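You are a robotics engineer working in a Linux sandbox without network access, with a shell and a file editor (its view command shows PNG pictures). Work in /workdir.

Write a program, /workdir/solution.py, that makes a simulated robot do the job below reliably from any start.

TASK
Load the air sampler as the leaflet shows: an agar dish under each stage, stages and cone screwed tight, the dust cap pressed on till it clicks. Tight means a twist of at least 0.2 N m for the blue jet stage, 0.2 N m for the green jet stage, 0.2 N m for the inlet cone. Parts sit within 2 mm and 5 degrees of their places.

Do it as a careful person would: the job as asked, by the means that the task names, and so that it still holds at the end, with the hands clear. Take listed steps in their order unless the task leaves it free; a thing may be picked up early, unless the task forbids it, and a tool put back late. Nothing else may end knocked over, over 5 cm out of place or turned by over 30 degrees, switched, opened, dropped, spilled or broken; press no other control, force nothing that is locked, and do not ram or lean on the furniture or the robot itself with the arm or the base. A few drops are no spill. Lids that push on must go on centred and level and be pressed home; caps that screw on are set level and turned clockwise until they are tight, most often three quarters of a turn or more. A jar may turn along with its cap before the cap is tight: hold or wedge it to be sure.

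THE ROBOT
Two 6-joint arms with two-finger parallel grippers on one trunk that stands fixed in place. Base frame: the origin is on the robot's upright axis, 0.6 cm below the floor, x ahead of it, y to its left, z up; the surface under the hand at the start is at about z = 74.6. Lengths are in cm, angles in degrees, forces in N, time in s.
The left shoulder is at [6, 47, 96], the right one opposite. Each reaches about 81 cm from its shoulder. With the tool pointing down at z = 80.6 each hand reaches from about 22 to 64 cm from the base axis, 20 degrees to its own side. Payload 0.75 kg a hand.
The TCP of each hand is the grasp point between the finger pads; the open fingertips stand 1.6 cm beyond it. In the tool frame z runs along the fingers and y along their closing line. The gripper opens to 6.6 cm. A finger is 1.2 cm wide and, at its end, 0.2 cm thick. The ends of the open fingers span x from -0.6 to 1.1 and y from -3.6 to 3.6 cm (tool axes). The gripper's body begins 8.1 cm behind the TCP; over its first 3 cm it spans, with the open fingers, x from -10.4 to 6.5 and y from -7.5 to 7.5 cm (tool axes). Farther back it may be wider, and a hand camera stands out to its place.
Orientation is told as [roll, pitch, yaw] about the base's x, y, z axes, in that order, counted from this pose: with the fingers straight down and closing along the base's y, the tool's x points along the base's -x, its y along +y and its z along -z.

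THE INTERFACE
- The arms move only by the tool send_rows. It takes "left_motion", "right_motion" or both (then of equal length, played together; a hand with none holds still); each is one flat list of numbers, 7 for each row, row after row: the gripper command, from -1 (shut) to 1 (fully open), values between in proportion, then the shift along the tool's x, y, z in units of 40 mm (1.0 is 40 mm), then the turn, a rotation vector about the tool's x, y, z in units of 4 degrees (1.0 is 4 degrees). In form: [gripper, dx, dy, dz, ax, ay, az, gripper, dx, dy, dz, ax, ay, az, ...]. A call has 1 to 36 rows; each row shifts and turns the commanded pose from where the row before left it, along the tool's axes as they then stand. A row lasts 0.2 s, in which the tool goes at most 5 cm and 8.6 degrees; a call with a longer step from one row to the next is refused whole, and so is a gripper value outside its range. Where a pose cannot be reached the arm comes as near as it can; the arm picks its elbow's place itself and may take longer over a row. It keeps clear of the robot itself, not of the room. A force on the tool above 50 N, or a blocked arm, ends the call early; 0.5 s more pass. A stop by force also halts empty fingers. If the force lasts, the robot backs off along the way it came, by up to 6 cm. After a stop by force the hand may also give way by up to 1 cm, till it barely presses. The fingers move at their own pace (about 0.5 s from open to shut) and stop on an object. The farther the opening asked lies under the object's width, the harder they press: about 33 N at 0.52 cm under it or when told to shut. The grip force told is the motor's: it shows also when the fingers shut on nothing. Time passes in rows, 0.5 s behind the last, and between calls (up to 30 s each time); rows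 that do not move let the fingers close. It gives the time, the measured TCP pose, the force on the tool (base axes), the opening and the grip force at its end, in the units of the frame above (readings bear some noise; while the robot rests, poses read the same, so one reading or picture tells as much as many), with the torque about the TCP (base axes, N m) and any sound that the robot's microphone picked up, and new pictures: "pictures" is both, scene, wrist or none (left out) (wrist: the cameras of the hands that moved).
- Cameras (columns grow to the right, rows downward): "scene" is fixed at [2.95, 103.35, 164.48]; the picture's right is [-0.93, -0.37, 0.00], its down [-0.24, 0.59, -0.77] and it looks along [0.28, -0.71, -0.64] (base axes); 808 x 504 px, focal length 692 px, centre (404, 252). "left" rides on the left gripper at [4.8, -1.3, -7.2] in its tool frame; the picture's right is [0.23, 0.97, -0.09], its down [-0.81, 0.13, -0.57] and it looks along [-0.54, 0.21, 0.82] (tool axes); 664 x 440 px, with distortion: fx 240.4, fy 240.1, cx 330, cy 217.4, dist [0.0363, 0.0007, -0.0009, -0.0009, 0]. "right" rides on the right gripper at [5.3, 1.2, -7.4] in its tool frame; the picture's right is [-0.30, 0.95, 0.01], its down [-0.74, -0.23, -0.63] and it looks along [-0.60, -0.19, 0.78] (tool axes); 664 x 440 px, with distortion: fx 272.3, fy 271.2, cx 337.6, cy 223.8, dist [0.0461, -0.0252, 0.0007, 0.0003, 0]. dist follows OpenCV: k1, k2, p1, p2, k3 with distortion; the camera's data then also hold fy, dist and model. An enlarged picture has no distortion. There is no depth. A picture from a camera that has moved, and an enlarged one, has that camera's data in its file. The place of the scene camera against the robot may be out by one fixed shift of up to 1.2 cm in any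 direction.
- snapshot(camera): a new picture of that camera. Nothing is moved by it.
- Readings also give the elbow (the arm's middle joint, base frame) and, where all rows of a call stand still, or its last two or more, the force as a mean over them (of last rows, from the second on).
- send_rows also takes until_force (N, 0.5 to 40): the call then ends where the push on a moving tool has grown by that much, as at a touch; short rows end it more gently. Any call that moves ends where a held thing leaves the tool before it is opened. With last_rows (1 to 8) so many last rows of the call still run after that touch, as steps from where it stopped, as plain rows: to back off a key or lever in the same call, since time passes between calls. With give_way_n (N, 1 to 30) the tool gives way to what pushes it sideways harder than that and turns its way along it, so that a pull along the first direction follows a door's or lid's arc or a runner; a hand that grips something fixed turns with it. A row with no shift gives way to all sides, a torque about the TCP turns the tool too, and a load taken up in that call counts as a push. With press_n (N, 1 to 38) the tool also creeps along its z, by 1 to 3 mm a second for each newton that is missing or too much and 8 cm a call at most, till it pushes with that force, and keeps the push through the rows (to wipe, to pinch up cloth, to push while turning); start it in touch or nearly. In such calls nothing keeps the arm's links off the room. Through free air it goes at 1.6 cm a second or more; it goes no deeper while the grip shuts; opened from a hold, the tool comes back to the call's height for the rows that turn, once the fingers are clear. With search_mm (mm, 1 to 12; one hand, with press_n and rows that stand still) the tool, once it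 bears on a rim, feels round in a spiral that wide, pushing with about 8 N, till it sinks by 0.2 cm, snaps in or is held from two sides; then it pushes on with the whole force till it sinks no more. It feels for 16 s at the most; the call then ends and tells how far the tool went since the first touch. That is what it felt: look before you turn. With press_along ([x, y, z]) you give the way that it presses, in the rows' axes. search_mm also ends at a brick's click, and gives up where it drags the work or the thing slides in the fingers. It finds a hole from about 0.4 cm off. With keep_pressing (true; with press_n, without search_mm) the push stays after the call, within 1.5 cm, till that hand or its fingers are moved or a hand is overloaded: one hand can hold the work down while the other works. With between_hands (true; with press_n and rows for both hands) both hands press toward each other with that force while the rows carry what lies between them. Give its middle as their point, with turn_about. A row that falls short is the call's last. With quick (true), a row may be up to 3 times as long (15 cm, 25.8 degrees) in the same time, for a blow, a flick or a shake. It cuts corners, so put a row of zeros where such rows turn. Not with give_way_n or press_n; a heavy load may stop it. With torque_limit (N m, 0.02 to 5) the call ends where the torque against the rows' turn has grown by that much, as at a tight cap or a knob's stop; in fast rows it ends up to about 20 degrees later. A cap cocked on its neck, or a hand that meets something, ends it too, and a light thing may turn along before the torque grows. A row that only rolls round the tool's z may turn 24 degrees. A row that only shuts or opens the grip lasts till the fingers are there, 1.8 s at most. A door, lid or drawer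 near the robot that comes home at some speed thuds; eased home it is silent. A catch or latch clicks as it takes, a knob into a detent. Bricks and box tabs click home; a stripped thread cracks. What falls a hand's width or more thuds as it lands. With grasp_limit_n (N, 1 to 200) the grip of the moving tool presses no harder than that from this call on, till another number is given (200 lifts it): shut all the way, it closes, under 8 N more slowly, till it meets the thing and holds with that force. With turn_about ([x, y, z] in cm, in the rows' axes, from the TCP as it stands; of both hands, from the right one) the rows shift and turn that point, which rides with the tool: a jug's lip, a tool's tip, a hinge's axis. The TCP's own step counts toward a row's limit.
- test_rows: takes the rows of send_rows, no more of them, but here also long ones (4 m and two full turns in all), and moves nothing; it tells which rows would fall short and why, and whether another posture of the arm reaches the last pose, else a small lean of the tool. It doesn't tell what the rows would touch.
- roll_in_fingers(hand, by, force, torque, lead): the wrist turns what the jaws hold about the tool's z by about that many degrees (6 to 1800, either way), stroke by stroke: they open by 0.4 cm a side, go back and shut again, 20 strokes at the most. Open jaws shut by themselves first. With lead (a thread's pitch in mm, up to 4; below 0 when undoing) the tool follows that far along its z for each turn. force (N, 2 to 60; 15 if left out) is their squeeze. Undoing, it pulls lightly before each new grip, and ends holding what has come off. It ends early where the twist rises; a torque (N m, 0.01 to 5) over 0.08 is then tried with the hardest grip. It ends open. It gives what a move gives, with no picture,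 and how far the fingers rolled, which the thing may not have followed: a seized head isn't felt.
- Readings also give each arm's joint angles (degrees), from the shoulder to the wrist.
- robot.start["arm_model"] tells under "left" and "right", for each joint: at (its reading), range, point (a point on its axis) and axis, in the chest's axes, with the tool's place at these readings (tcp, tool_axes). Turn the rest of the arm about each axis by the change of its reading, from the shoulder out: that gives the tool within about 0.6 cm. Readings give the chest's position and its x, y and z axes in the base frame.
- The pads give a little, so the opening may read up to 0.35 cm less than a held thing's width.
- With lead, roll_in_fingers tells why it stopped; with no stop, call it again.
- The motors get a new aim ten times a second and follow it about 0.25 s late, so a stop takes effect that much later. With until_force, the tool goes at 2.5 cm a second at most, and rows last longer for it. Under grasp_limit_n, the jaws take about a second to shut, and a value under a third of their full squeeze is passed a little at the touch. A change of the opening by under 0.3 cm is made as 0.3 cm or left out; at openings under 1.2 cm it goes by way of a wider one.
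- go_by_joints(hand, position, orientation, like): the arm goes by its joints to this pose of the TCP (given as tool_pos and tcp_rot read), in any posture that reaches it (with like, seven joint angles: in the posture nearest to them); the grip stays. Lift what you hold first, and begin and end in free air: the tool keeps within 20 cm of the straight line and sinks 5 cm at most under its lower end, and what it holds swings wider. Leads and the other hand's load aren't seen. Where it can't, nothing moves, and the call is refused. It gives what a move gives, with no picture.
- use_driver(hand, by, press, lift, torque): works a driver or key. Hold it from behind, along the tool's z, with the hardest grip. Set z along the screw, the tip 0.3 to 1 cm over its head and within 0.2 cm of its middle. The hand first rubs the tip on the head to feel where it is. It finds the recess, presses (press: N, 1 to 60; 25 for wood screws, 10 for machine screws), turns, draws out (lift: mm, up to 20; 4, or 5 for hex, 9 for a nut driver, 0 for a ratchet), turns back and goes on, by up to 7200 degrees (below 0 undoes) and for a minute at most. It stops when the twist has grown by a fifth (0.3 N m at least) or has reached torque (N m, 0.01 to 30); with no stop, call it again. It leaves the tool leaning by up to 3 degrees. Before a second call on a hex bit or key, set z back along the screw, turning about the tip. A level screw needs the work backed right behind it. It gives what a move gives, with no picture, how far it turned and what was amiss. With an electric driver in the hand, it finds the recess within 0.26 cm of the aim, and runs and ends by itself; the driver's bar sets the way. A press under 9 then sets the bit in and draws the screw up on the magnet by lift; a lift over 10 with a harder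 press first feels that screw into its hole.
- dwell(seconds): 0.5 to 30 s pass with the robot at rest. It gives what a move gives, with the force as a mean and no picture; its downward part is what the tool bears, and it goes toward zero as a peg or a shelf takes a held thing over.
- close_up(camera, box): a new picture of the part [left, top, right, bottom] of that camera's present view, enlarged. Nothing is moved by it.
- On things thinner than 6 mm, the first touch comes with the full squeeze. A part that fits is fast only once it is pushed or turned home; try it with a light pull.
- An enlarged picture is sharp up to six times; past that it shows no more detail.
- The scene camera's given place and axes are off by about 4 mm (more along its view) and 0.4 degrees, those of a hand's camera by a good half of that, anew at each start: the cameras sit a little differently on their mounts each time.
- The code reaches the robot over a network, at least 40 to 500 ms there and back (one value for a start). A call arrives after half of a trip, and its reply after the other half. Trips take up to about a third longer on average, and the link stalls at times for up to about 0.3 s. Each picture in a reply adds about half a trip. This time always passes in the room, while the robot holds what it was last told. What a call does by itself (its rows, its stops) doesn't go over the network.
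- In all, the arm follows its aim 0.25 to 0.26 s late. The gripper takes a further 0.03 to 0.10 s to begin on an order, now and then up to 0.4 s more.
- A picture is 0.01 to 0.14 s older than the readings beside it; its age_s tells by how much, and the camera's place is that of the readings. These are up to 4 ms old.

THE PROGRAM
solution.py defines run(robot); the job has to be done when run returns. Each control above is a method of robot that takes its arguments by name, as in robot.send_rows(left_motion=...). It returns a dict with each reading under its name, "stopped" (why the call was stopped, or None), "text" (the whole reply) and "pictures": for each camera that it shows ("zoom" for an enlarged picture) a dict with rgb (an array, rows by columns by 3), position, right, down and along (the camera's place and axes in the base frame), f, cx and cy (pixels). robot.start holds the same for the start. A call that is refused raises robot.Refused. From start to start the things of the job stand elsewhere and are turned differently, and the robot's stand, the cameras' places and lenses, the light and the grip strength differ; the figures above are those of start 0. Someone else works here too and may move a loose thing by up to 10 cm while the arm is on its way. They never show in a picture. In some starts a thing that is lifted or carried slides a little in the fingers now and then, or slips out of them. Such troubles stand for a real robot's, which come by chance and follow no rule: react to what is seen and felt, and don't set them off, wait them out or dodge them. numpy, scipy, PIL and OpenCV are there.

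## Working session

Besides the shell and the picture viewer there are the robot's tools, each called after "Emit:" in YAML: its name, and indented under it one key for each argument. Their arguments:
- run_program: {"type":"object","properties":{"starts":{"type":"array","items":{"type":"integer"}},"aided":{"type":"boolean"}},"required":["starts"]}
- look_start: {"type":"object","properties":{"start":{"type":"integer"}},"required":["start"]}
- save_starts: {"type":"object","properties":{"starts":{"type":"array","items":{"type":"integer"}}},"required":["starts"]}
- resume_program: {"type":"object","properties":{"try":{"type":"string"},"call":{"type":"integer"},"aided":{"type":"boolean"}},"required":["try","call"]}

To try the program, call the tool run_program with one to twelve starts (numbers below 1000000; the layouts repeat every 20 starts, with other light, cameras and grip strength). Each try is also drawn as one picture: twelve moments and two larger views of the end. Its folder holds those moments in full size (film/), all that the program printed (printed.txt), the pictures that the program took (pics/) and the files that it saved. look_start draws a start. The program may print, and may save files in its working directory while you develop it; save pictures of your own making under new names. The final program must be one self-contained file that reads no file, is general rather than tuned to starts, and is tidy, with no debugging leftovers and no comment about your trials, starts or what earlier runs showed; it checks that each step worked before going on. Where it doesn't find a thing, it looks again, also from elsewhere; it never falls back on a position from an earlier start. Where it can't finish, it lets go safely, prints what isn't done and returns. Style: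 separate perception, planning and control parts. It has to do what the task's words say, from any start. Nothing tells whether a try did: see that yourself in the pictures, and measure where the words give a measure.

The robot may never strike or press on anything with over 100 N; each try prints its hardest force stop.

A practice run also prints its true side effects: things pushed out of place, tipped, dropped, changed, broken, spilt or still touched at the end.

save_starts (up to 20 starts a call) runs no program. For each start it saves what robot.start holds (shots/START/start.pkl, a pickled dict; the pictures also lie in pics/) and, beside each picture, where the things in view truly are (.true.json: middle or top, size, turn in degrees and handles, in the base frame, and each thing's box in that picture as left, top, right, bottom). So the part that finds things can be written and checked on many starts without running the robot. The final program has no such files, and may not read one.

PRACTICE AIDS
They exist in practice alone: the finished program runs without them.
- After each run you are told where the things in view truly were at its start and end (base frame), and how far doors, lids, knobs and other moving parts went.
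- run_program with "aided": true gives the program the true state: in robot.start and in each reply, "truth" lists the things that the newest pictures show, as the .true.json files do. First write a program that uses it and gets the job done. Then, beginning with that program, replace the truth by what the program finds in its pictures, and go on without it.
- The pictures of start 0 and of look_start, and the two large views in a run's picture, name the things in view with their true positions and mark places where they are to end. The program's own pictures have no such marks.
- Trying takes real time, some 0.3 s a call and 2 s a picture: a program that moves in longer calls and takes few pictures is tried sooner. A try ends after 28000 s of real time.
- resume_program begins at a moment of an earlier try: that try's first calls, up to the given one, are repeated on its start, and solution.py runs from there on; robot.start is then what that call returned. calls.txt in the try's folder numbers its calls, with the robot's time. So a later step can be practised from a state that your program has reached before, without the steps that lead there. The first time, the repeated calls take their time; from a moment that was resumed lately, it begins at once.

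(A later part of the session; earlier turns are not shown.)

```bash
cd /workdir && cat src/b_fit.py
```

```text
# ======================================================================================
# Perception: cameras, edge fitting, and finding the things on the bench
# ======================================================================================

@dataclass(frozen=True)
class Camera:
    eye: np.ndarray
    axes: np.ndarray        # rows: right, down, along
    focal: np.ndarray
    centre: np.ndarray
    size: np.ndarray        # columns, rows

    @staticmethod
    def of(picture):
        u, _, vt = np.linalg.svd(np.array([picture["right"], picture["down"], picture["along"]], float))
        return Camera(np.array(picture["position"], float), u @ vt,
                      np.array([picture["f"], picture.get("fy", picture["f"])], float),
                      np.array([picture["cx"], picture["cy"]]) - 0.5, np.array(picture["rgb"].shape[1::-1]))

    def in_tool(self, pose):
        return replace(self, eye=pose.to_tool(self.eye), axes=self.axes @ pose.axes)

    def in_world(self, pose):
        return replace(self, eye=pose.to_world(self.eye), axes=self.axes @ pose.axes.T)

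    def depth(self, points):
        return (points - self.eye) @ self.axes[2]

    def pixels_per_cm(self, point):
        return self.focal[0] / self.depth(point)

    def project(self, points):
        d = (points - self.eye) @ self.axes.T
        return d[..., :2] / np.maximum(d[..., 2:], 0.01) * self.focal + self.centre

    def project_edges(self, points, tangents):
        """The pixels of edge points and the edges' normals there."""
        pixels = self.project(points)
        along = unit(self.project(points + 0.01 * tangents) - pixels + 1e-12)
        return pixels, np.stack([-along[..., 1], along[..., 0]], -1)

    def shows(self, points, border=0):
        pixels = self.project(points)
        return ((pixels >= border) & (pixels <= self.size - 1 - border)).all(-1)

    def on_level(self, pixel, height):
        """Where a pixel's line of sight meets a level plane."""
        ray = np.r_[(pixel - self.centre) / self.focal, 1] @ self.axes
        return self.eye + ray * (height - self.eye[2]) / min(ray[2], -1e-3)

    def box_round(self, point, radius):
        """The box of the picture that holds a ball, or None if its middle is out of view."""
        if self.depth(point) < 2 or not self.shows(point):
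            return None
        right, down, _ = frame(unit(point - self.eye), self.axes[0])
        t = np.linspace(0, 2 * np.pi, 16)[:, None]
        rim = self.project(point + radius * (np.cos(t) * right + np.sin(t) * down))
        low, high = np.maximum(rim.min(0), 0), np.minimum(rim.max(0), self.size)
        extent = self.size * np.clip(((high - low) / self.size).max(), 1 / 7, 1)
        corner = np.clip((low + high - extent) / 2, 0, self.size - extent)
        return [int(round(v)) for v in (*corner, *(corner + extent))]


class View:
    """An undistorted picture with its camera, and its edges sorted by direction."""
    DIRECTIONS = 12

    def __init__(self, rgb, camera):
        self.rgb, self.camera = rgb, camera
        self.smooth = cv2.GaussianBlur(16 * np.sqrt(rgb.astype(np.float32) + 12), (0, 0), 1.0)
        gx, gy = cv2.Sobel(self.smooth, -1, 1, 0), cv2.Sobel(self.smooth, -1, 0, 1)
        xx, yy, xy = (gx * gx).sum(2), (gy * gy).sum(2), (gx * gy).sum(2)
        angle = 0.5 * np.arctan2(2 * xy, xx - yy)
        strength = np.sqrt(0.5 * (xx + yy + np.hypot(xx - yy, 2 * xy)))
        self.grain = max(np.percentile(np.r_[0, strength[rgb.min(2) < 250]], 35), 1.5)
        dx, dy = ((8 * strength * f(angle)).astype(np.int16) for f in (np.cos, np.sin))
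        edge = cv2.Canny(dx, dy, 8 * 3 * self.grain, 8 * 6 * self.grain, L2gradient=True) > 0
        n = self.DIRECTIONS
        slot = angle / np.pi * n
        blank = [~(edge & (np.abs((slot - k + n / 2) % n - n / 2) < 1.2)) for k in range(n)]
        self.gaps = np.minimum([cv2.distanceTransform(b.astype(np.uint8), cv2.DIST_L2, 3) for b in blank], 999)
        self.gaps[:, [0, -1], :] = self.gaps[:, :, [0, -1]] = 30

    def gap_to_edge(self, pixels, normals):
        """How many pixels lie between each pixel and the nearest edge with that normal."""
        slot = np.round(np.arctan2(normals[..., 1], normals[..., 0]) / np.pi * self.DIRECTIONS).astype(int)
        at = np.clip(pixels + 0.5, 0, self.camera.size - 1).astype(int)
        return self.gaps[slot % self.DIRECTIONS, at[..., 1], at[..., 0]]

    def step_to_edge(self, pixels, normals, reach):
        """The signed step along each normal to the likeliest edge, and a weight from 0 to 1."""
        t = np.arange(-reach - 1, reach + 1.01, 0.5)
        at = (pixels[:, None] + normals[:, None] * t[:, None]).astype(np.float32)
        strip = cv2.remap(self.smooth, at[..., 0], at[..., 1], cv2.INTER_CUBIC, borderMode=cv2.BORDER_REPLICATE)
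        slope = 8 * np.linalg.norm(strip[:, 2:] - strip[:, :-2], axis=2) / self.grain
        t, before, peak, after = t[2:-2], slope[:, :-2], slope[:, 1:-1], slope[:, 2:]
        merit = ((peak >= before) & (peak > after) & (peak > 2)) * np.sqrt(np.minimum(peak, 12))
        best = (merit * np.exp(-2 * (t / reach) ** 2)).argmax(1)
        pick = np.arange(len(best)), best
        fine = 0.25 * (after - before)[pick] / np.maximum((2 * peak - before - after)[pick], 1e-6)
        return t[best] + np.clip(fine, -.25, .25), (merit[pick] > 0) * np.minimum(peak[pick] / 6, 1)


@dataclass(frozen=True)
class Doubt:
    """How far a guess may be out: across the line of sight, along it, and in tilt."""
    across: float
    along: float
    tilt: float

    @property
    def spread(self):
        return np.array([self.across, self.across, self.along, self.tilt, self.tilt])


@dataclass(frozen=True)
class Match:
    body: Body
    quality: float      # the share of the outline in sight that lies on edges of the picture


class Sketch:
    """A body's visible outline in a picture, and how it moves with three shifts and two tilts."""
    SIGHT_STEPS = np.r_[np.geomspace(0.04, 1.0, 20), np.arange(1.15, 9, 0.15)]

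    def __init__(self, camera, body, blockers, spacing):
        points, tangents = body.outline(camera.eye, spacing)
        sight = points[:, None] + unit(camera.eye - points)[:, None] * self.SIGHT_STEPS[:, None]
        facing = ~body.contains(sight).any(1)
        seen = facing & camera.shows(points, 3)
        for blocker in blockers:
            seen &= ~blocker.contains(np.linspace(points, camera.eye, 90)[1:]).any(0)
        self.share_seen = seen.sum() / max(facing.sum(), 1)
        keep = seen if seen.sum() >= 10 else np.ones_like(seen)
        points, tangents = points[keep], tangents[keep]
        self.body, self.pivot = body, points.mean(0)
        look = unit(self.pivot - camera.eye)
        self.shifts, self.hinges = frame(look, body.axis), frame(body.axis, look)[:2]
        self.pixels, self.normals = camera.project_edges(points, tangents)
        moves = list(self.shifts) + [np.radians(1) * np.cross(h, points - self.pivot) for h in self.hinges]
        self.slopes = np.array([(camera.project(points + 0.01 * m) - self.pixels) / 0.01 for m in moves])

    def moved(self, step):
        rotation = turn(step[3:] @ self.hinges)
        foot = self.pivot + rotation @ (self.body.foot - self.pivot) + step[:3] @ self.shifts
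        return replace(self.body, foot=foot, axis=rotation @ self.body.axis)

    def step_to(self, other):
        return np.r_[self.shifts @ (other.middle - self.body.middle),
                     np.degrees(self.hinges @ np.cross(self.body.axis, other.axis))]

    def score(self, view, steps, tolerance):
        gaps = view.gap_to_edge(self.pixels + np.tensordot(steps, self.slopes, 1), self.normals)
        return (1 / (1 + (gaps / max(tolerance * view.camera.pixels_per_cm(self.pivot), 1)) ** 2)).mean(1)


def rough_places(view, guess, doubt, blockers, count):
    """The best few distinct shifts of the guess, from a search over a grid."""
    sketch = Sketch(view.camera, guess, blockers, 0.45)
    pitch = max(0.12, doubt.across / 22)
    side = np.arange(-round(doubt.across / pitch), round(doubt.across / pitch) + 1) * pitch
    layers = int(round(doubt.along / (0.04 * view.camera.depth(guess.middle))))
    depths = np.arange(-layers, layers + 1) * doubt.along / (layers + 0.5)
    steps = grid(side, side, depths, [0], [0])
    scores = sketch.score(view, steps, 0.13)
    places = []
    while len(places) < count and scores.max() > 0:
        best = steps[scores.argmax()]
        places.append(sketch.moved(best))
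        scores[flat_length(steps - best) < 0.3] = 0
    return places


def close_in(view, body, guess, doubt, blockers):
    """Narrows a rough place down by a random search that shrinks round its best samples."""
    random = np.random.default_rng(0)
    depth = view.camera.depth(body.middle)
    spread = np.diag(np.minimum(doubt.spread * 0.6, [.15, .15, .025 * depth, 90, 90]) ** 2)
    for tolerances in ((.12, .1), (.08, .06, .05, .04)):
        sketch, best = Sketch(view.camera, body, blockers, 0.3), np.zeros(5)
        for tolerance in tolerances:
            steps = np.vstack([best, random.multivariate_normal(best, spread, 500)])
            stray = np.maximum(np.abs(steps - sketch.step_to(guess)) / doubt.spread - 1, 0)
            elite = steps[np.argsort(0.1 * (stray ** 2).sum(1) - sketch.score(view, steps, tolerance))[:20]]
            best = elite[0]
            spread = (elite - best).T @ (elite - best) / 24 + np.diag([.01, .01, .02, .1, .1]) ** 2
        body = sketch.moved(best)
    return body


def polish(view, body, guess, doubt, blockers):
    """Lays the outline on the nearest edges by robust least squares."""
    density = view.camera.pixels_per_cm(body.middle)
    prior = np.diag((4 / doubt.spread) ** 2)
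    for tolerances in ((.06, .05), (.04, .03, .03)):
        sketch, step = Sketch(view.camera, body, blockers, 0.12), np.zeros(5)
        slopes = (sketch.slopes * sketch.normals).sum(-1).T
        for tolerance in tolerances:
            pixels = sketch.pixels + np.tensordot(step, sketch.slopes, 1)
            miss, trust = view.step_to_edge(pixels, sketch.normals, max(2.5, round(2 * tolerance * density)))
            miss = miss + slopes @ step
            for _ in range(4):
                weight = trust / (1 + ((miss - slopes @ step) / max(tolerance * density, .7)) ** 2) ** 2
                step = np.linalg.solve(slopes.T @ (slopes * weight[:, None]) + prior,
                                       slopes.T @ (weight * miss) + prior @ sketch.step_to(guess))
        body = sketch.moved(step)
    gaps = view.gap_to_edge(sketch.pixels + np.tensordot(step, sketch.slopes, 1), sketch.normals)
    return Match(body, np.mean(gaps < max(0.045 * density, 1.5)) * min(1.0, sketch.share_seen / 0.35))


def fit_body(view, guess, doubt, blockers=()):
    """The place near a guess where the body's outline lies best on the picture's edges."""
    best = Match(guess, 0.0)
    for rough in rough_places(view, guess, doubt, blockers, 4):
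        match = polish(view, close_in(view, rough, guess, doubt, blockers), guess, doubt, blockers)
        best = max(best, match, key=lambda m: m.quality)
        if best.quality > 0.9:
            break
    return best


def fit_fingers(view, fingers):
    """The shift that lays the fingers' outline on the picture's edges, and the share that fits."""
    points, tangents = fingers.outline()
    _, normals = view.camera.project_edges(points, tangents)
    shift = np.zeros(3)
    for reach, tolerance in ((0.8, 4.0), (0.12, 1.5)):
        side = np.linspace(-reach, reach, 17)
        shifts = shift + grid(side, side, side)
        gaps = view.gap_to_edge(view.camera.project(points + shifts[:, None]), normals)
        shift = shifts[(1 / (1 + (gaps / tolerance) ** 2)).mean(1).argmax()]
    pixels = view.camera.project(points + shift)
    miss, trust = view.step_to_edge(pixels, normals, 5)
    fit = least_squares(lambda s: trust * (((view.camera.project(points + s) - pixels) * normals).sum(1) - miss),
                        shift, loss="soft_l1")
    return fit.x, np.mean(view.gap_to_edge(view.camera.project(points + fit.x), normals) < 3)
```

```bash
cd /workdir && cat src/c_find.py
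```

```text
@dataclass(frozen=True)
class Kind:
    """What tells a part from the others, and how hard it is gripped."""
    shape: Shape
    hue: float
    chroma: float
    grip_force: float


FULL_GRIP = 200
PARTS = {"red agar dish": Kind(DISH, -4, 1.1, 9), "brown agar dish": Kind(DISH, 15, 0.47, 9),
         "yellow agar dish": Kind(DISH, 43, 1.15, 9), "blue jet stage": Kind(STAGE, -150, 0.95, 16),
         "green jet stage": Kind(STAGE, 142, 0.8, 16), "inlet cone": Kind(CONE, 0, 0, FULL_GRIP),
         "dust cap": Kind(CAP, 24, 1.4, 12)}


def tint_at(view, points, grey):
    """The colour at some points against a grey, as a complex number: its angle is the hue."""
    columns, rows = np.clip(view.camera.project(points) + 0.5, 0, view.camera.size - 1).astype(int).T
    return np.median(view.rgb[rows, columns], axis=0) / grey @ np.exp(2j * np.pi * np.arange(3) / 3)


def disc(radius):
    """Points spread evenly over a disc in the plane."""
    k = np.arange(80)
    return radius * np.sqrt(k / 80)[:, None] * np.c_[np.cos(2.4 * k), np.sin(2.4 * k)]


def tint_of(view, body, grey):
    face = body.at(0.4 if body.shape is DISH else body.shape.height - 0.2)
    return tint_at(view, face + disc(0.65 * body.radius) @ frame(body.axis, X)[:2], grey)


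def tint_mismatch(tint, kind):
    if kind.chroma == 0:
        return (abs(tint) / 0.1) ** 2
    miss = np.log(tint / kind.chroma * np.exp(-1j * np.radians(kind.hue)) + 1e-6)
    return (miss.real / 0.3) ** 2 + (miss.imag / np.hypot(0.14, 0.08 / max(abs(tint), 0.2))) ** 2


def assign(names, samples):
    """Gives each name the index of the sample (a shape and a tint) that suits it, if one does."""
    worst = 25.0
    costs = np.full((len(names), len(samples)), worst)
    for (row, name), (column, (shape, tint)) in itertools.product(enumerate(names), enumerate(samples)):
        if shape is PARTS[name].shape:
            costs[row, column] = min(tint_mismatch(tint, PARTS[name]), worst)
    return {names[row]: column for row, column in zip(*linear_sum_assignment(costs)) if costs[row, column] < worst}


def rectify(view, camera):
    """The picture as another camera at the same place would show it."""
    pixels = np.stack(np.meshgrid(*map(np.arange, camera.size)), -1)
    rays = np.dstack([(pixels - camera.centre) / camera.focal, np.ones(pixels.shape[:2])]) @ camera.axes
    source = view.camera.project(camera.eye + rays).astype(np.float32)
    return View(cv2.remap(view.rgb, source, None, cv2.INTER_CUBIC, borderValue=(255, 255, 255)), camera)


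def find_circles(view, middle, reach):
    """The middles of level circles near a point, as they would lie at its height; the clearest first."""
    density, border = 7, 40
    eye, side = view.camera.eye, int(2 * reach * density)
    above = Camera(eye, np.diag([1.0, -1, -1]), np.full(2, density * (eye - middle)[2]),
                   side / 2 + border + density * (eye - middle)[:2] * [1, -1], np.full(2, side + 2 * border))
    nearness = 1 / (1 + (rectify(view, above).gaps / 1.3) ** 2)
    score = np.zeros((side, side), np.float32)
    for radius in np.arange(6, border - 2, 0.7):
        total = np.zeros_like(score)
        for k in range(2 * View.DIRECTIONS):
            angle = np.pi * k / View.DIRECTIONS
            left, top = (border + int(round(radius * f(angle))) for f in (np.cos, np.sin))
            total += nearness[k % View.DIRECTIONS, top:top + side, left:left + side]
        score = np.maximum(score, total / (2 * View.DIRECTIONS))
    circles = []
    while score.max() > 0.62 and len(circles) < 14:
        pixel = cv2.minMaxLoc(score)[3]
        circles.append(above.on_level(np.array(pixel) + border, middle[2]))
        cv2.circle(score, pixel, int(3.2 * density), 0, -1)
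    return circles


def identify(view, middle, scale, blockers, grey):
    """The upright body that best explains a circle, and its tint; its size in the picture tells its distance."""
    candidates = []
    for shape, circle_height in ((DISH, 1.0), (STAGE, 3.0), (CAP, 1.4), (CONE, 3.8), (SOCKET, 1.4)):
        rise = circle_height + Sampler.HEIGHT * (shape is SOCKET)
        circle = view.camera.on_level(view.camera.project(middle), middle[2] + rise)
        match = fit_body(view, Body(shape, circle - circle_height * Z, Z, scale), Doubt(1.8, 7, 4), blockers)
        tint = tint_of(view, match.body, grey)
        plausible = abs(tint) < 0.35 if shape is SOCKET else bool(assign(list(PARTS), [(shape, tint)]))
        lead = 0.07 * (shape is SOCKET)     # its rings would also pass for those of a dish or a stage
        candidates.append((match.quality + lead - 0.25 * (not plausible), match.body, tint))
    score, body, tint = max(candidates, key=lambda candidate: candidate[0])
    return (body, tint) if score > 0.66 else None


def fit_housing(view, socket):
    """The sampler round a socket, turned so that its top edges lie on those of the picture."""
    def score(sampler):
        points, tangents = sampler.top_edges()
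        gaps = view.gap_to_edge(*view.camera.project_edges(points, tangents))
        return np.mean(1 / (1 + (gaps / (0.3 * view.camera.pixels_per_cm(socket.foot))) ** 2))

    return max((Sampler(socket, bearing(socket.foot) + swing) for swing in range(-90, 90)), key=score)


def find_leaflet(view, guess):
    """The leaflet near a guess whose lines lie best on the picture's edges, and the share of them that does."""
    camera, random, ranked = view.camera, np.random.default_rng(0), []
    places = guess.foot + grid(range(-18, 21), range(-35, 36), [0]) @ turn(guess.heading * Z).T
    for heading, scale in itertools.product(guess.heading + np.arange(-28, 29, 4), (0.93, 1.0, 1.07, 1.14)):
        points, tangents = Leaflet(np.zeros(3), heading, scale).outline(5)
        gaps = view.gap_to_edge(*camera.project_edges(places[:, None] + points, tangents))
        scores = (1 / (1 + (gaps / 4) ** 2)).mean(1)
        ranked.append((scores.max(), *places[scores.argmax()], heading, scale))

    def score(values, tolerance):
        points, tangents = Leaflet(values[:3], *values[3:]).outline(2)
        return np.mean(1 / (1 + (view.gap_to_edge(*camera.project_edges(points, tangents)) / tolerance) ** 2))

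    def refine(values):
        for spread in np.geomspace(1.5, 0.1, 6):
            tries = values + random.normal(size=(40, 5)) * spread * [.6, .6, .5, 2.5, .02]
            values = max([values, *tries], key=lambda v: score(v, 1.5 + 2 * spread))
        return values

    best = max((refine(np.array(row[1:])) for row in sorted(ranked)[-3:]), key=lambda v: score(v, 2))
    return Leaflet(best[:3], *best[3:]), score(best, 2)


def read_leaflet(view, leaflet):
    """The parts in the order of the leaflet's panels, or None if a panel can't be made out."""
    panels = {2: DISH, 3: STAGE, 4: DISH, 5: STAGE, 6: DISH}
    paper = leaflet.at(np.vstack([leaflet.panel(n) + (-3, 0) + disc(0.7) for n in panels]))
    columns, rows = np.clip(view.camera.project(paper), 0, view.camera.size - 1).astype(int).T
    grey = 0.38 * np.median(view.rgb[rows, columns], axis=0)
    samples = [(shape, tint_at(view, leaflet.at(leaflet.panel(n) + disc(1) * (1, 0.35)), grey))
               for n, shape in panels.items()]
    found = assign(list(PARTS), samples)
    if len(found) == len(panels):
        return [*sorted(found, key=found.get), "inlet cone", "dust cap"]
    return None
```

```bash
cd /workdir && cat src/d_plan.py
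```

```text
# ======================================================================================
# Planning: what is known of the bench, and poses and paths that keep clear of it
# ======================================================================================

@dataclass(eq=False)
class Thing:
    """A loose round thing on the bench."""
    body: Body
    tint: complex
    fallen: bool = False    # it may lie anyhow, and some way off


class Bench:
    """What the cameras have shown so far."""

    def __init__(self, scene_camera):
        self.table, self.scale = 74.6, 1.0      # nominal until they are measured
        self.middle = scene_camera.on_level(scene_camera.centre, self.table)    # of the place of work
        self.heading = bearing(self.middle)     # from its front to its back
        self.things = []
        self.places = []                        # wherever a thing has been seen to stand
        self.stack = []                         # the socket and the parts that are home on it, from the bottom up
        self.newcomer = None                    # the part on top of them that is not yet known to be home
        self.sampler = self.leaflet = None

    def spot(self, ahead, left):
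        """A point of the bench top, by its steps from the middle of the place of work."""
        return np.r_[self.middle[:2], self.table] + turn(self.heading * Z) @ [ahead, left, 0]

    @property
    def base(self):
        """The body that the next part goes onto."""
        return [body for body in self.stack if body.shape is not DISH][-1]

    @property
    def shortfall(self):
        """The step from the newcomer's seat to where it is."""
        return self.newcomer.foot - self.base.seat_for(self.newcomer.shape).foot

    @property
    def tower(self):
        """The upper part of the stack as one body."""
        return self.base.joined_with(self.stack[-4:])

    def accept_newcomer(self):
        self.stack, self.newcomer = [*self.stack, self.base.seat_for(self.newcomer.shape)], None

    def enter(self, sightings):
        """Enters the things of one picture; of older entries, only the other parts are kept."""
        seen = []
        for body, tint in sightings:
            same = [thing for thing in self.things
                    if thing.body.shape is body.shape and abs(thing.tint - tint) < 0.3 * abs(tint)]
            seen.append(Thing(body, max([tint, *(thing.tint for thing in same)], key=abs)))     # glare pales a colour
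            self.things = [thing for thing in self.things
                           if thing not in same and flat_length(thing.body.foot - body.foot) > 4]
            self.places.append(body.foot)
        self.things += seen
        parts = self.named(list(PARTS)).values()
        self.things = [thing for thing in self.things if thing in seen or thing in parts]
        return seen

    def free_spots(self):
        """Spots with room for a part, amid the places where things have stood."""
        steps = (np.array([self.base.foot, *self.places]) - self.middle) @ turn(self.heading * Z)
        ranges = [np.arange(low, high + 1, 3) for low, high in zip(steps.min(0)[:2], steps.max(0)[:2])]
        spots = np.array([self.spot(*step) for step in grid(*ranges)])
        return spots[(self.distance(spots + Z) > 5.5) & (trunk_distance(spots) > 11)]

    def named(self, names):
        found = assign(names, [(thing.body.shape, thing.tint) for thing in self.things])
        return {name: self.things[index] for name, index in found.items()}

    def without(self, thing):
        bench = copy.copy(self)
        bench.things = [other for other in self.things if other is not thing]
        return bench

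    def when_due(self, name, names):
        """The bench as it will be when one part of this sequence is due, without that part."""
        bench = self
        for other, thing in self.named(names).items():
            bench = bench.without(thing)
            if other == name:
                break
            bench.stack = [*bench.stack, bench.base.seat_for(thing.body.shape)]
        return bench

    def on_stack(self, body):
        return flat_length(body.middle - self.base.foot) < self.base.radius + body.radius

    def could_be_loose(self, body):
        """Whether a body is a part that stands on the bench or on the housing."""
        return body.shape is not SOCKET and -3 < body.foot[2] - self.table < 9 and not self.on_stack(body)

    def distance(self, points):
        """How far each point is from everything but the bench top."""
        obstacles = [thing.body for thing in self.things] + self.stack + [self.newcomer, self.sampler, self.leaflet]
        return np.min([trunk_distance(points)] + [o.distance(points) for o in obstacles if o], axis=0)


@dataclass(frozen=True)
class Grasp:
    """A hand's attitude to a part: as if that stood upright, and the rotation vector by which both lean."""
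    arm: object
    heading: float
    tilt: float
    lean: tuple = (0, 0, 0)
    cost: float = 0.0

    @property
    def from_top(self):
        return abs(self.tilt) < 90

    def grip(self, body):
        return body.shape.top_grip if self.from_top else body.shape.foot_grip

    def opening_for(self, body):
        return min(self.grip(body).width * body.scale + 1.3, FULL_OPENING)

    def holds(self, body):
        width = self.grip(body).width * body.scale
        return max(width - 0.45, 0.05) < self.arm.opening < width + 0.45

    def at(self, point):
        return pinch_pose(point, self.heading, self.tilt).turned(turn(self.lean), point)

    def over(self, body, gap):
        """The pose with a gap between the fingertips and the end of the body that they take."""
        pose = self.at(body.top + gap * body.axis if self.from_top else body.foot - gap * body.axis)
        return pose.shifted(self.grip(body).offset * body.scale * pose.axes[:, 1])

    def on(self, body):
        """The pose that grips a body; the corners of steeply tilted fingertips reach farther in by themselves."""
        steepness = max(55 - abs(abs(self.tilt) - 90), 0)
        return self.over(body, steepness / 150 - self.grip(body).depth * body.scale)

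    def carrying(self, place):
        """The pose, near to this grasp's, that holds the arm's load in a place."""
        pose, load = self.on(place), self.arm.load
        pose = pose.turned(turn_onto(load.in_world(pose).axis, place.axis), place.foot)
        return pose.shifted(place.foot - load.in_world(pose).foot)


@functools.cache
def hand_hull(opening):
    """Points on the fingers and on the gripper's body, in the tool's frame."""
    f = Fingers
    fingers = [(x, side * (opening / 2 + out), PINCH[2] - rise)
               for rise in np.arange(0, 9.5, 1.0) for side in (1, -1)
               for x in (f.TIP_BACK + f.BACK_SLOPE * rise, f.TIP_FRONT + f.FRONT_SLOPE * rise)
               for out in (f.INNER_SLOPE * rise, f.TIP_THICKNESS + f.OUTER_SLOPE * rise)]
    rail = itertools.product((-4, 0, 4), np.linspace(-7.5, 7.5, 7), (-8.1, -11.1))
    camera = itertools.product((4, 6.5), (-3, 0, 3), (-7, -11.1))
    bracket = [(x, y, z) for x, z in ((-7, -8.1), (-10.4, -8.1), (-14, -11.1), (-14, -14)) for y in (-3.5, 0, 3.5)]
    motor = itertools.product((-5, 0, 5), (-4, 0, 4), (-14, -17, -20))
    return np.array([*fingers, *rail, *camera, *bracket, *motor])


TILTS = (12, 18, 24, 28, 32, 36, 40, 44, 48)


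def room_for(bench, linkage, pose, load=None, opening=FULL_OPENING):
    """The least gap between an arm with its load and the things on the bench, or its gripper's body and the top."""
    elbow, wrist, _ = linkage.chain(linkage.joints(pose))
    hull = hand_hull(opening)
    gaps = [bench.distance(pose.to_world(hull)), bench.distance(np.linspace(elbow, wrist, 8)) - 4,
            pose.to_world(hull[hull[:, 2] < -4])[:, 2] - bench.table]
    if load:
        load = load.in_world(pose)
        gaps.append(bench.distance(load.foot + disc(load.radius) @ frame(load.axis, X)[:2]))
    return np.concatenate(gaps).min()


def strain(linkage, pose):
    """How awkward a pose is for an arm; infinite if it is out of reach or near a singular posture."""
    q, spare = linkage.joints(pose), linkage.spare_reach(pose)
    leeway = min((q - linkage.limits[:, 0]).min(), (linkage.limits[:, 1] - q).min())
    if spare < 1.2 or leeway < 0.8 or q[4] < 14 or abs(q[3]) > 110:
        return np.inf
    return 3 / spare + (3 / leeway) ** 2 + (25 / q[4]) ** 2 + (q[3] / 70) ** 2 + (q[5] / 150) ** 2


def within_reach(linkage, pose):
    return pose.shifted(unit(linkage.to_wrist(pose)) * min(linkage.spare_reach(pose) - 1.1, 0))


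def straight_path(linkage, start, goal, pace):
    turned = np.linalg.norm(turn_vector(goal.axes @ start.axes.T))
    count = 1 + int(max(np.linalg.norm(goal.pos - start.pos), turned / 3) / pace)
    return [linkage.joints(start.toward(goal, (k + 1) / count)) for k in range(count)]


def arc_path(linkage, start, centre, first, last):
    """Joint angles that carry a pose round an upright axis, from one clockwise angle to another."""
    angles = np.linspace(first, last, 2 + int(abs(last - first) / 7))[1:]
    return [linkage.joints(start.turned(turn(-angle * Z), centre)) for angle in angles]


def route(bench, arm, goal):
    """Joint angles that lead up, over and down to a pose. A load is kept low, so that it can't fall far."""
    def clear(pose):
        return room_for(bench, linkage, pose, arm.load) > 2

    def at_level(pose, level):
        return within_reach(linkage, pose.shifted((level - pose.pos[2]) * Z))

    linkage, start = arm.linkage, arm.pose
    lowest = max(min(start.pos[2], goal.pos[2]), bench.table + 3.5 + (arm.load.shape.height if arm.load else 2))
    levels = np.arange(lowest, max(lowest, bench.table + 34) + 1)
    for level in levels:
        first, last = (linkage.joints(at_level(pose, max(level, pose.pos[2]))) for pose in (start, goal))
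        count = 2 + int((np.abs(last - first) / [3, 3, 5, 6, 6, 7]).max() * (2 if arm.load else 1))
        over = [linkage.pose(q) for q in np.linspace(first, last, count)]
        if all(clear(pose) and pose.pos[2] > lowest - 1 for pose in over):
            break
    if arm.load:
        needed = [next((z for z in levels if z >= pose.pos[2] or clear(at_level(pose, z))), level) for pose in over]
        over = [at_level(pose, max(needed[max(k - 1, 0):k + 2])) for k, pose in enumerate(over)]
    poses = [start, *over, goal]
    return [q for here, there in zip(poses, poses[1:]) for q in straight_path(linkage, here, there, 3)]


def park_pose(arm):
    heading = 20 * np.sign(arm.linkage.shoulder[1])
    return pinch_pose(arm.linkage.shoulder + turn(heading * Z) @ [29, 0, 6], heading, 0)


def vantage(bench, arm, point, distance, swing=0):
    """A pose in which the camera sees a point from as steeply above as it can, clear of the fingers."""
    sight = arm.mounted_camera.eye + distance * turn(-15 * Y) @ Z
    for rise, tilt in itertools.product((0, 5, 10), range(0, 50, 5)):
        axes = pinch_pose(point, arm.bearing_of(point) + swing, tilt).axes
        pose = Pose(point - axes @ sight + rise * Z, axes)
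        if strain(arm.linkage, pose) < 3 and room_for(bench, arm.linkage, pose) > 3:
            return pose
    return None


def reading_pose(arm, leaflet):
    """A pose in which the camera sees the leaflet between the fingers."""
    eye = leaflet.foot + turn(leaflet.heading * Z) @ [-46, 0, 35]
    squint = bearing(arm.mounted_camera.in_world(pinch_pose(eye, 0, 12)).axes[2])
    axes = pinch_pose(eye, leaflet.heading - squint, 12).axes
    return Pose(eye - axes @ arm.mounted_camera.eye, axes)


def viewing_pose(bench, grasp, body, gap):
    """A hand over a body, drawn back until its camera sees the body's side, and raised until it has room."""
    arm, over = grasp.arm, grasp.over(body, gap)
    away = frame(body.axis, over.to_world(arm.mounted_camera.eye * [1, 0, 1]) - body.middle)[0]
    for back in np.arange(0, 9, 0.5):
        poses = [over.shifted(back * away + rise * Z) for rise in range(8)]
        pose = next((pose for pose in poses if room_for(bench, arm.linkage, pose) > 1.7), poses[-1])
        camera = arm.mounted_camera.in_world(pose)
        if camera.shows(body.middle, 60) and 33 < angle_between(camera.eye - body.middle, body.axis) < 147:
            break
    return pose


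def pressing_pose(grasp, point):
    """The pose that has the lower edge of the fingertips at a point."""
    pose = grasp.at(point)
    return pose.shifted((PINCH[0] - Fingers.TIP_FRONT) * pose.axes[:, 0])


def flanks(arm, pose, point):
    """The poses to which the waist alone takes a hand, a hand's width to either side of a point."""
    swing = np.degrees(10 / flat_length(point - arm.linkage.shoulder))
    return [pose.turned(turn(side * swing * Z), arm.linkage.shoulder) for side in (1, -1)]


def cheapest(options):
    return min((option for option in options if option and option.cost < np.inf), key=lambda o: o.cost, default=None)


def rated(bench, grasp, body, least_room=0.6):
    """A grasp with the cost of using it on a body, or None if it can't be used."""
    linkage, pose = grasp.arm.linkage, grasp.on(body)
    if abs(pose.axes[2, 1]) > 0.2 or pose.axes[2, 2] > -0.3:
        return None
    cost = max(strain(linkage, pose), strain(linkage, pose.shifted(5 * Z)), strain(linkage, grasp.over(body, 2)))
    room = room_for(bench, linkage, pose, opening=grasp.opening_for(body)) if cost < np.inf else -1
    cost += ((angle_between(pose.axes[:, 2], -Z) - 24) / 12) ** 2 + 25 * np.exp(-1.8 * room)
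    return replace(grasp, cost=cost) if room > least_room else None


def grasp_at_tilt(bench, arm, body, tilt, least_room=0.6):
    """The best heading for a hand that takes a body with this tilt against its axis."""
    lean = turn_vector(turn_onto(Z, body.axis))
    return cheapest(rated(bench, Grasp(arm, arm.bearing_of(body.foot) + swing, tilt, lean), body, least_room)
                    for swing in range(-180, 180, 10))


def mounting_cost(bench, arm, shape, tilt):
    seat = bench.base.seat_for(shape)
    grasp = Grasp(arm, arm.bearing_of(seat.foot), tilt)
    return strain(arm.linkage, grasp.on(seat).shifted(turn(grasp.heading * Z) @ [1, 0, 4]))


def mounting_grasp(bench, arms, body):
    """The best grasp by which one arm can both take a body and put it on the stack."""
    if body.lean > 1 or bench.on_stack(body):
        return None
    options = []
    for arm, tilt in itertools.product(arms, TILTS):
        extra = mounting_cost(bench, arm, body.shape, tilt)
        grasp = grasp_at_tilt(bench, arm, body, tilt) if extra < np.inf and tilt <= 40 else None
        options.append(grasp and replace(grasp, cost=grasp.cost + extra))
    return cheapest(options)


@dataclass(frozen=True)
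class Relay:
    """A way to set a body down where it can be taken for mounting, or at least nearer to upright."""
    take: Grasp
    put: Grasp
    place: Body
    cost: float


def relay_to(bench, take, body, spot):
    """The relay that takes a body by this grasp and sets it on a spot as near to upright as the hand can."""
    def option(heading, lean):
        rotation = turn(heading * Z) @ Y * lean * np.sign(take.tilt)
        place = body.pointed(turn(rotation) @ Z).resting_on(spot)
        put = rated(bench, replace(take, heading=heading, lean=rotation), place)
        averted = max(place.axis[:2] @ unit(spot[:2]), 0)       # a top that faces away is hard to take next
        return put and Relay(take, put, place, take.cost + put.cost + lean / 3 + 10 * averted)

    leans = (0,) if body.lean < 45 else (0, 15, 30) if take.from_top else (72, 80, 88)
    return cheapest(option(heading, lean) for heading in range(0, 360, 15) for lean in leans)


def plan_relay(bench, later, arms, body):
    """Plans a relay on the bench as it is now, for mounting on the bench as it will be later."""
    tilts = np.arange(0, 79 if body.shape is CONE else 61, 6)
    if body.lean > 1:
        tilts = np.r_[tilts, -tilts, 180 - tilts, tilts - 180]
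    takes = [grasp_at_tilt(bench, arm, body, tilt, -0.6) for arm, tilt in itertools.product(arms, tilts)]
    takes, spots, options = list(filter(None, takes)), bench.free_spots(), []
    drawback = flat_length(spots - body.foot) / 40 + flat_length(spots) / 6 - np.minimum(bench.distance(spots + Z), 9)
    for spot in spots[np.argsort(drawback)][:40]:
        onward = mounting_grasp(later, arms, Body(body.shape, spot, Z, body.scale))
        relay = onward and cheapest(relay_to(bench, take, body, spot) for take in takes)
        if relay:
            options.append(replace(relay, cost=relay.cost + onward.cost))
        if len(options) == 6:
            break
    return cheapest(options)


@dataclass(frozen=True)
class Stroke:
    """A grasp on a part of the stack, and how far the hand can turn clockwise from it."""
    grasp: Grasp
    sweep: float
    cost: float


def plan_stroke(bench, arms):
    """The way to turn the newcomer with the most upright hand and the fewest new grips."""
    body, bench, options = bench.newcomer, copy.copy(bench), []
    bench.newcomer, bench.stack = None, []
    for arm, tilt, sweep in itertools.product(arms, (0, 6, *TILTS), (60, 90, 120, 150, 200)):
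        headings = arm.bearing_of(body.foot) + np.linspace(0.5, -0.5, 7) * sweep
        poses = [Grasp(arm, heading, tilt).on(body).shifted(rise * Z) for heading in headings for rise in (0, 2)]
        cost = max(strain(arm.linkage, pose) for pose in poses) + tilt / 6 + 300 / sweep
        if cost < np.inf and min(room_for(bench, arm.linkage, pose) for pose in poses) > 1:
            options.append(Stroke(Grasp(arm, headings[0], tilt), sweep, cost))
    return cheapest(options)
```

```bash
cd /workdir && cat src/e_control.py
```

```text
# ======================================================================================
# Control: the link to the robot, and arms that make up for their joints' friction
# ======================================================================================

class Mishap(Exception):
    """A step went wrong; another attempt may mend it."""


def require(value, complaint):
    if not value:
        raise Mishap(complaint)
    return value


class Link:
    """Passes calls to the robot and keeps its newest readings."""

    def __init__(self, robot):
        self.robot = robot
        self.readings = dict(robot.start)
        self.snaps = 0

    def call(self, name, **arguments):
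        try:
            reply = getattr(self.robot, name)(**arguments)
        except self.robot.Refused as refusal:
            raise Mishap(f"the robot refused a call: {refusal}") from refusal
        self.readings.update(reply)
        self.snaps += bool(re.search("heard:.*(snap|click)", reply["text"]))
        return reply


class Friction:
    """How far each joint stays behind its aim, moving up or down; learnt as the arm moves."""
    LEARNING_RATE = np.array([0.3, 0.6, 0.35, 0.15, 0.25, 0.15])

    def __init__(self, linkage):
        self.linkage = linkage
        self.learnt = np.zeros((2, 6))

    def bounds(self, q):
        stretch = flat_length(self.linkage.chain(q)[1] - self.linkage.shoulder) / 50
        rising = [-0.16, -1.7 + 1.3 * stretch, -0.5, -0.08, -0.05, -0.15]
        falling = [0.16, -0.55 + 2.6 * stretch, 0.45, 0.08, 0.3, 0.15]
        return np.array([rising, falling]) + self.learnt

    def lag(self, q, senses):
        """Joint angles less their aims; a sense of zero leaves a joint in the middle of its play."""
        rising, falling = self.bounds(q)
        return (rising + falling) / 2 + senses * (rising - falling) / 2

    def learn(self, q, aim, senses):
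        miss = np.clip(q - aim - self.lag(q, senses), -0.8, 0.8) * self.LEARNING_RATE
        self.learnt[0] += miss * np.select([senses > 0, senses < 0], [1, 0.5])
        self.learnt[1] += miss * np.select([senses < 0, senses > 0], [1, 0.5])


class Arm:
    """One arm with its gripper and its camera."""
    ROW_SHIFT, ROW_TURN, ROWS_PER_CALL = 4.0, 4.0, 36
    LEAST_MOVE = np.array([0.035, 0.04, 0.07, 0.08, 0.08, 0.3])
    SOFTNESS = np.array([0.2, 0.28, 0.15, 0.3, 0.3, 0])       # degrees for each N m
    NUDGE = np.array([0, 0, 0, 0, 0, 2.5])      # a small roll makes the motors take up a tiny change of aim

    def __init__(self, link, side):
        start = link.robot.start
        self.link, self.side = link, side
        self.motors = Linkage(start["arm_model"][side], start["chest position"])     # as read and commanded
        self.linkage = Linkage(start["arm_model"][side], start["chest position"])    # as set right by the camera
        self.friction = Friction(self.motors)
        self.aim = self.read_pose
        self.asked_opening = FULL_OPENING
        self.load = None            # the body in the fingers, in the tool's frame
        self.mounted_camera = Camera.of(start["pictures"][side]).in_tool(self.read_pose)

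    def reading(self, name):
        return np.array(self.link.readings[f"{self.side}_{name}"], float)

    @property
    def read_pose(self):
        rotation = Rotation.from_euler("xyz", self.reading("tcp_rot"), degrees=True).as_matrix()
        return Pose(self.reading("tool_pos"), rotation @ TOOL_DOWN)

    @property
    def joints(self):
        return self.motors.joints(self.read_pose)

    @property
    def pose(self):
        return self.linkage.pose(self.joints)

    @property
    def opening(self):
        return float(self.reading("gripper_width"))

    @property
    def twist(self):
        """The torque against a clockwise turn, from the wrist's roll, which has the least friction of all joints."""
        return -self.reading("ft_torque") @ self.read_pose.axes[:, 2]

    @property
    def fingers(self):
        return Fingers(self.pose, self.opening)

    @property
    def camera(self):
        return self.mounted_camera.in_world(self.pose)

    def bearing_of(self, point):
        return bearing(point - self.linkage.shoulder)

    def view(self, box=None):
        """An enlarged part of the camera's picture, or the whole of it."""
        box = box or [0, 0, *self.camera.size.tolist()]
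        picture = self.link.call("close_up", camera=self.side, box=box)["pictures"]["zoom"]
        return View(picture["rgb"], replace(Camera.of(picture), eye=self.camera.eye, axes=self.camera.axes))

    def calibrate_camera(self):
        """Finds where the camera sits against the fingertips; tells whether that worked."""
        pose = self.pose
        shift, quality = fit_fingers(self.view(self.camera.box_round(pose.to_world(PINCH), 4.2)), self.fingers)
        if quality > 0.8:
            self.mounted_camera = replace(self.mounted_camera, eye=self.mounted_camera.eye - shift @ pose.axes)
        return quality > 0.8

    def correct(self, bodies=(), rotation=np.eye(3), step=np.zeros(3)):
        """Turns the hand's assumed pose about the wrist and shifts it, and with it bodies that were seen from it."""
        seen = [body.in_tool(self.pose) for body in bodies]
        self.linkage = self.linkage.corrected(self.joints, rotation, step)
        return [body.in_world(self.pose) for body in seen]

    def level_by(self, upright):
        """Corrects the hand's pose by a body seen just now that stands upright; returns that body."""
        return self.correct([upright], turn_onto(upright.axis, Z))[0]

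    def triangulate(self, looks):
        """Corrects the hand's pose by two looks at an upright body, between which only the waist has turned.

        Each look is the joint angles and the body in the tool's frame. Returns the body at the
        size and distance that the parallax gives.
        """
        for _ in range(4):
            poses = [self.linkage.pose(q) for q, _ in looks]
            first, second = (body.in_world(pose) for (_, body), pose in zip(looks, poses))
            eyes = np.array([pose.to_world(self.mounted_camera.eye) for pose in poses])
            travelled = eyes[1] - eyes[0]
            apparent = travelled + first.top - second.top
            self.correct(rotation=frame(unit(travelled), Z).T @ frame(unit(apparent), first.axis + second.axis))
        ratio = np.linalg.norm(travelled) / np.linalg.norm(apparent)
        return Body(second.shape, eyes[1] + ratio * (second.foot - eyes[1]), Z, ratio * second.scale)

    def send(self, aims, **options):
        """Plays a row for each aim, or more rows where a step is too long."""
        steps = []
        for start, aim in zip([self.aim, *aims], aims):
            count = 1 + int(max(np.linalg.norm(aim.pos - start.pos) / 4.8,
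                                np.linalg.norm(turn_vector(start.axes.T @ aim.axes)) / 8.2))
            steps += [start.toward(aim, (k + 1) / count) for k in range(count)]
        while steps:
            batch, steps = steps[:self.ROWS_PER_CALL], steps[self.ROWS_PER_CALL:]
            rows = [[2 * self.asked_opening / FULL_OPENING - 1, *(start.to_tool(step.pos) / self.ROW_SHIFT),
                     *(turn_vector(start.axes.T @ step.axes) / self.ROW_TURN)]
                    for start, step in zip([self.aim, *batch], batch)]
            reply = self.link.call("send_rows", **{f"{self.side}_motion": np.ravel(rows).tolist()}, **options)
            self.aim = self.read_pose if reply["stopped"] else batch[-1]
            if "out of reach" in reply["text"]:
                self.renew_aim()
                raise Mishap("the hand fell short of its goal")
            if reply["stopped"]:
                raise Mishap(reply["stopped"])

    def renew_aim(self):
        """Gives the motors a known aim where the hand is: rows only tell steps, whose errors add up."""
        self.aim = self.resting_aim(self.joints)
        angles = Rotation.from_matrix(self.aim.axes @ TOOL_DOWN).as_euler("xyz", degrees=True)
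        with contextlib.suppress(Mishap):
            self.link.call("go_by_joints", hand=self.side, position=self.aim.pos.tolist(),
                           orientation=angles.tolist(), like=self.reading("joint angles").tolist())

    def follow(self, path, free=True, nudge=False, **options):
        """Moves through a list of joint angles, with each aim set ahead by its joint's lag."""
        path = np.array([self.joints, *path])
        steps = np.diff(path, axis=0)
        senses = np.sign(steps) * (np.abs(steps).sum(0) > self.LEAST_MOVE)
        aims = [q - self.friction.lag(q, sense) for q, sense in zip(path, [0.7 * senses[0], *senses])]
        last = aims.pop()
        aims += [last + nudge * self.NUDGE, last, last]
        self.send([self.motors.pose(aim) for aim in aims], **options)
        if free:
            held_up = self.pose.pos[2] - self.linkage.pose(path[-1]).pos[2]
            require(held_up < 0.7 or self.reading("wrist_force")[2] < 10, "something is in the hand's way")
            self.friction.learn(self.joints, last, senses[-1])

    def glide(self, goal, pace=1.0, **options):
        """Moves the tool along a straight line, `pace` cm in a row."""
        self.follow(straight_path(self.linkage, self.pose, within_reach(self.linkage, goal), pace), **options)

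    def settle(self, goal, sideways=0.06, upward=0.1, tries=8):
        """Moves to a pose and corrects until the readings agree with it."""
        for attempt in range(tries):
            pose = self.pose
            miss = goal.to_world(PINCH) - pose.to_world(PINCH)
            askew = np.linalg.norm(turn_vector(goal.axes @ pose.axes.T))
            if max(flat_length(miss) / sideways, abs(miss[2]) / upward, askew) < 1 + attempt / tries:
                return
            self.glide(goal, 0.6, nudge=True)

    def resting_aim(self, q, force=np.zeros(3)):
        """The aim that keeps the joints in the middle of their play while the fingertips exert a force."""
        return self.motors.pose(q - self.friction.lag(q, 0) + self.SOFTNESS * self.motors.torques(q, force))

    def set_fingers(self, opening, force=FULL_GRIP, rows=4):
        self.asked_opening = min(opening, FULL_OPENING)
        self.send([self.resting_aim(self.joints)] * rows, grasp_limit_n=force)
```

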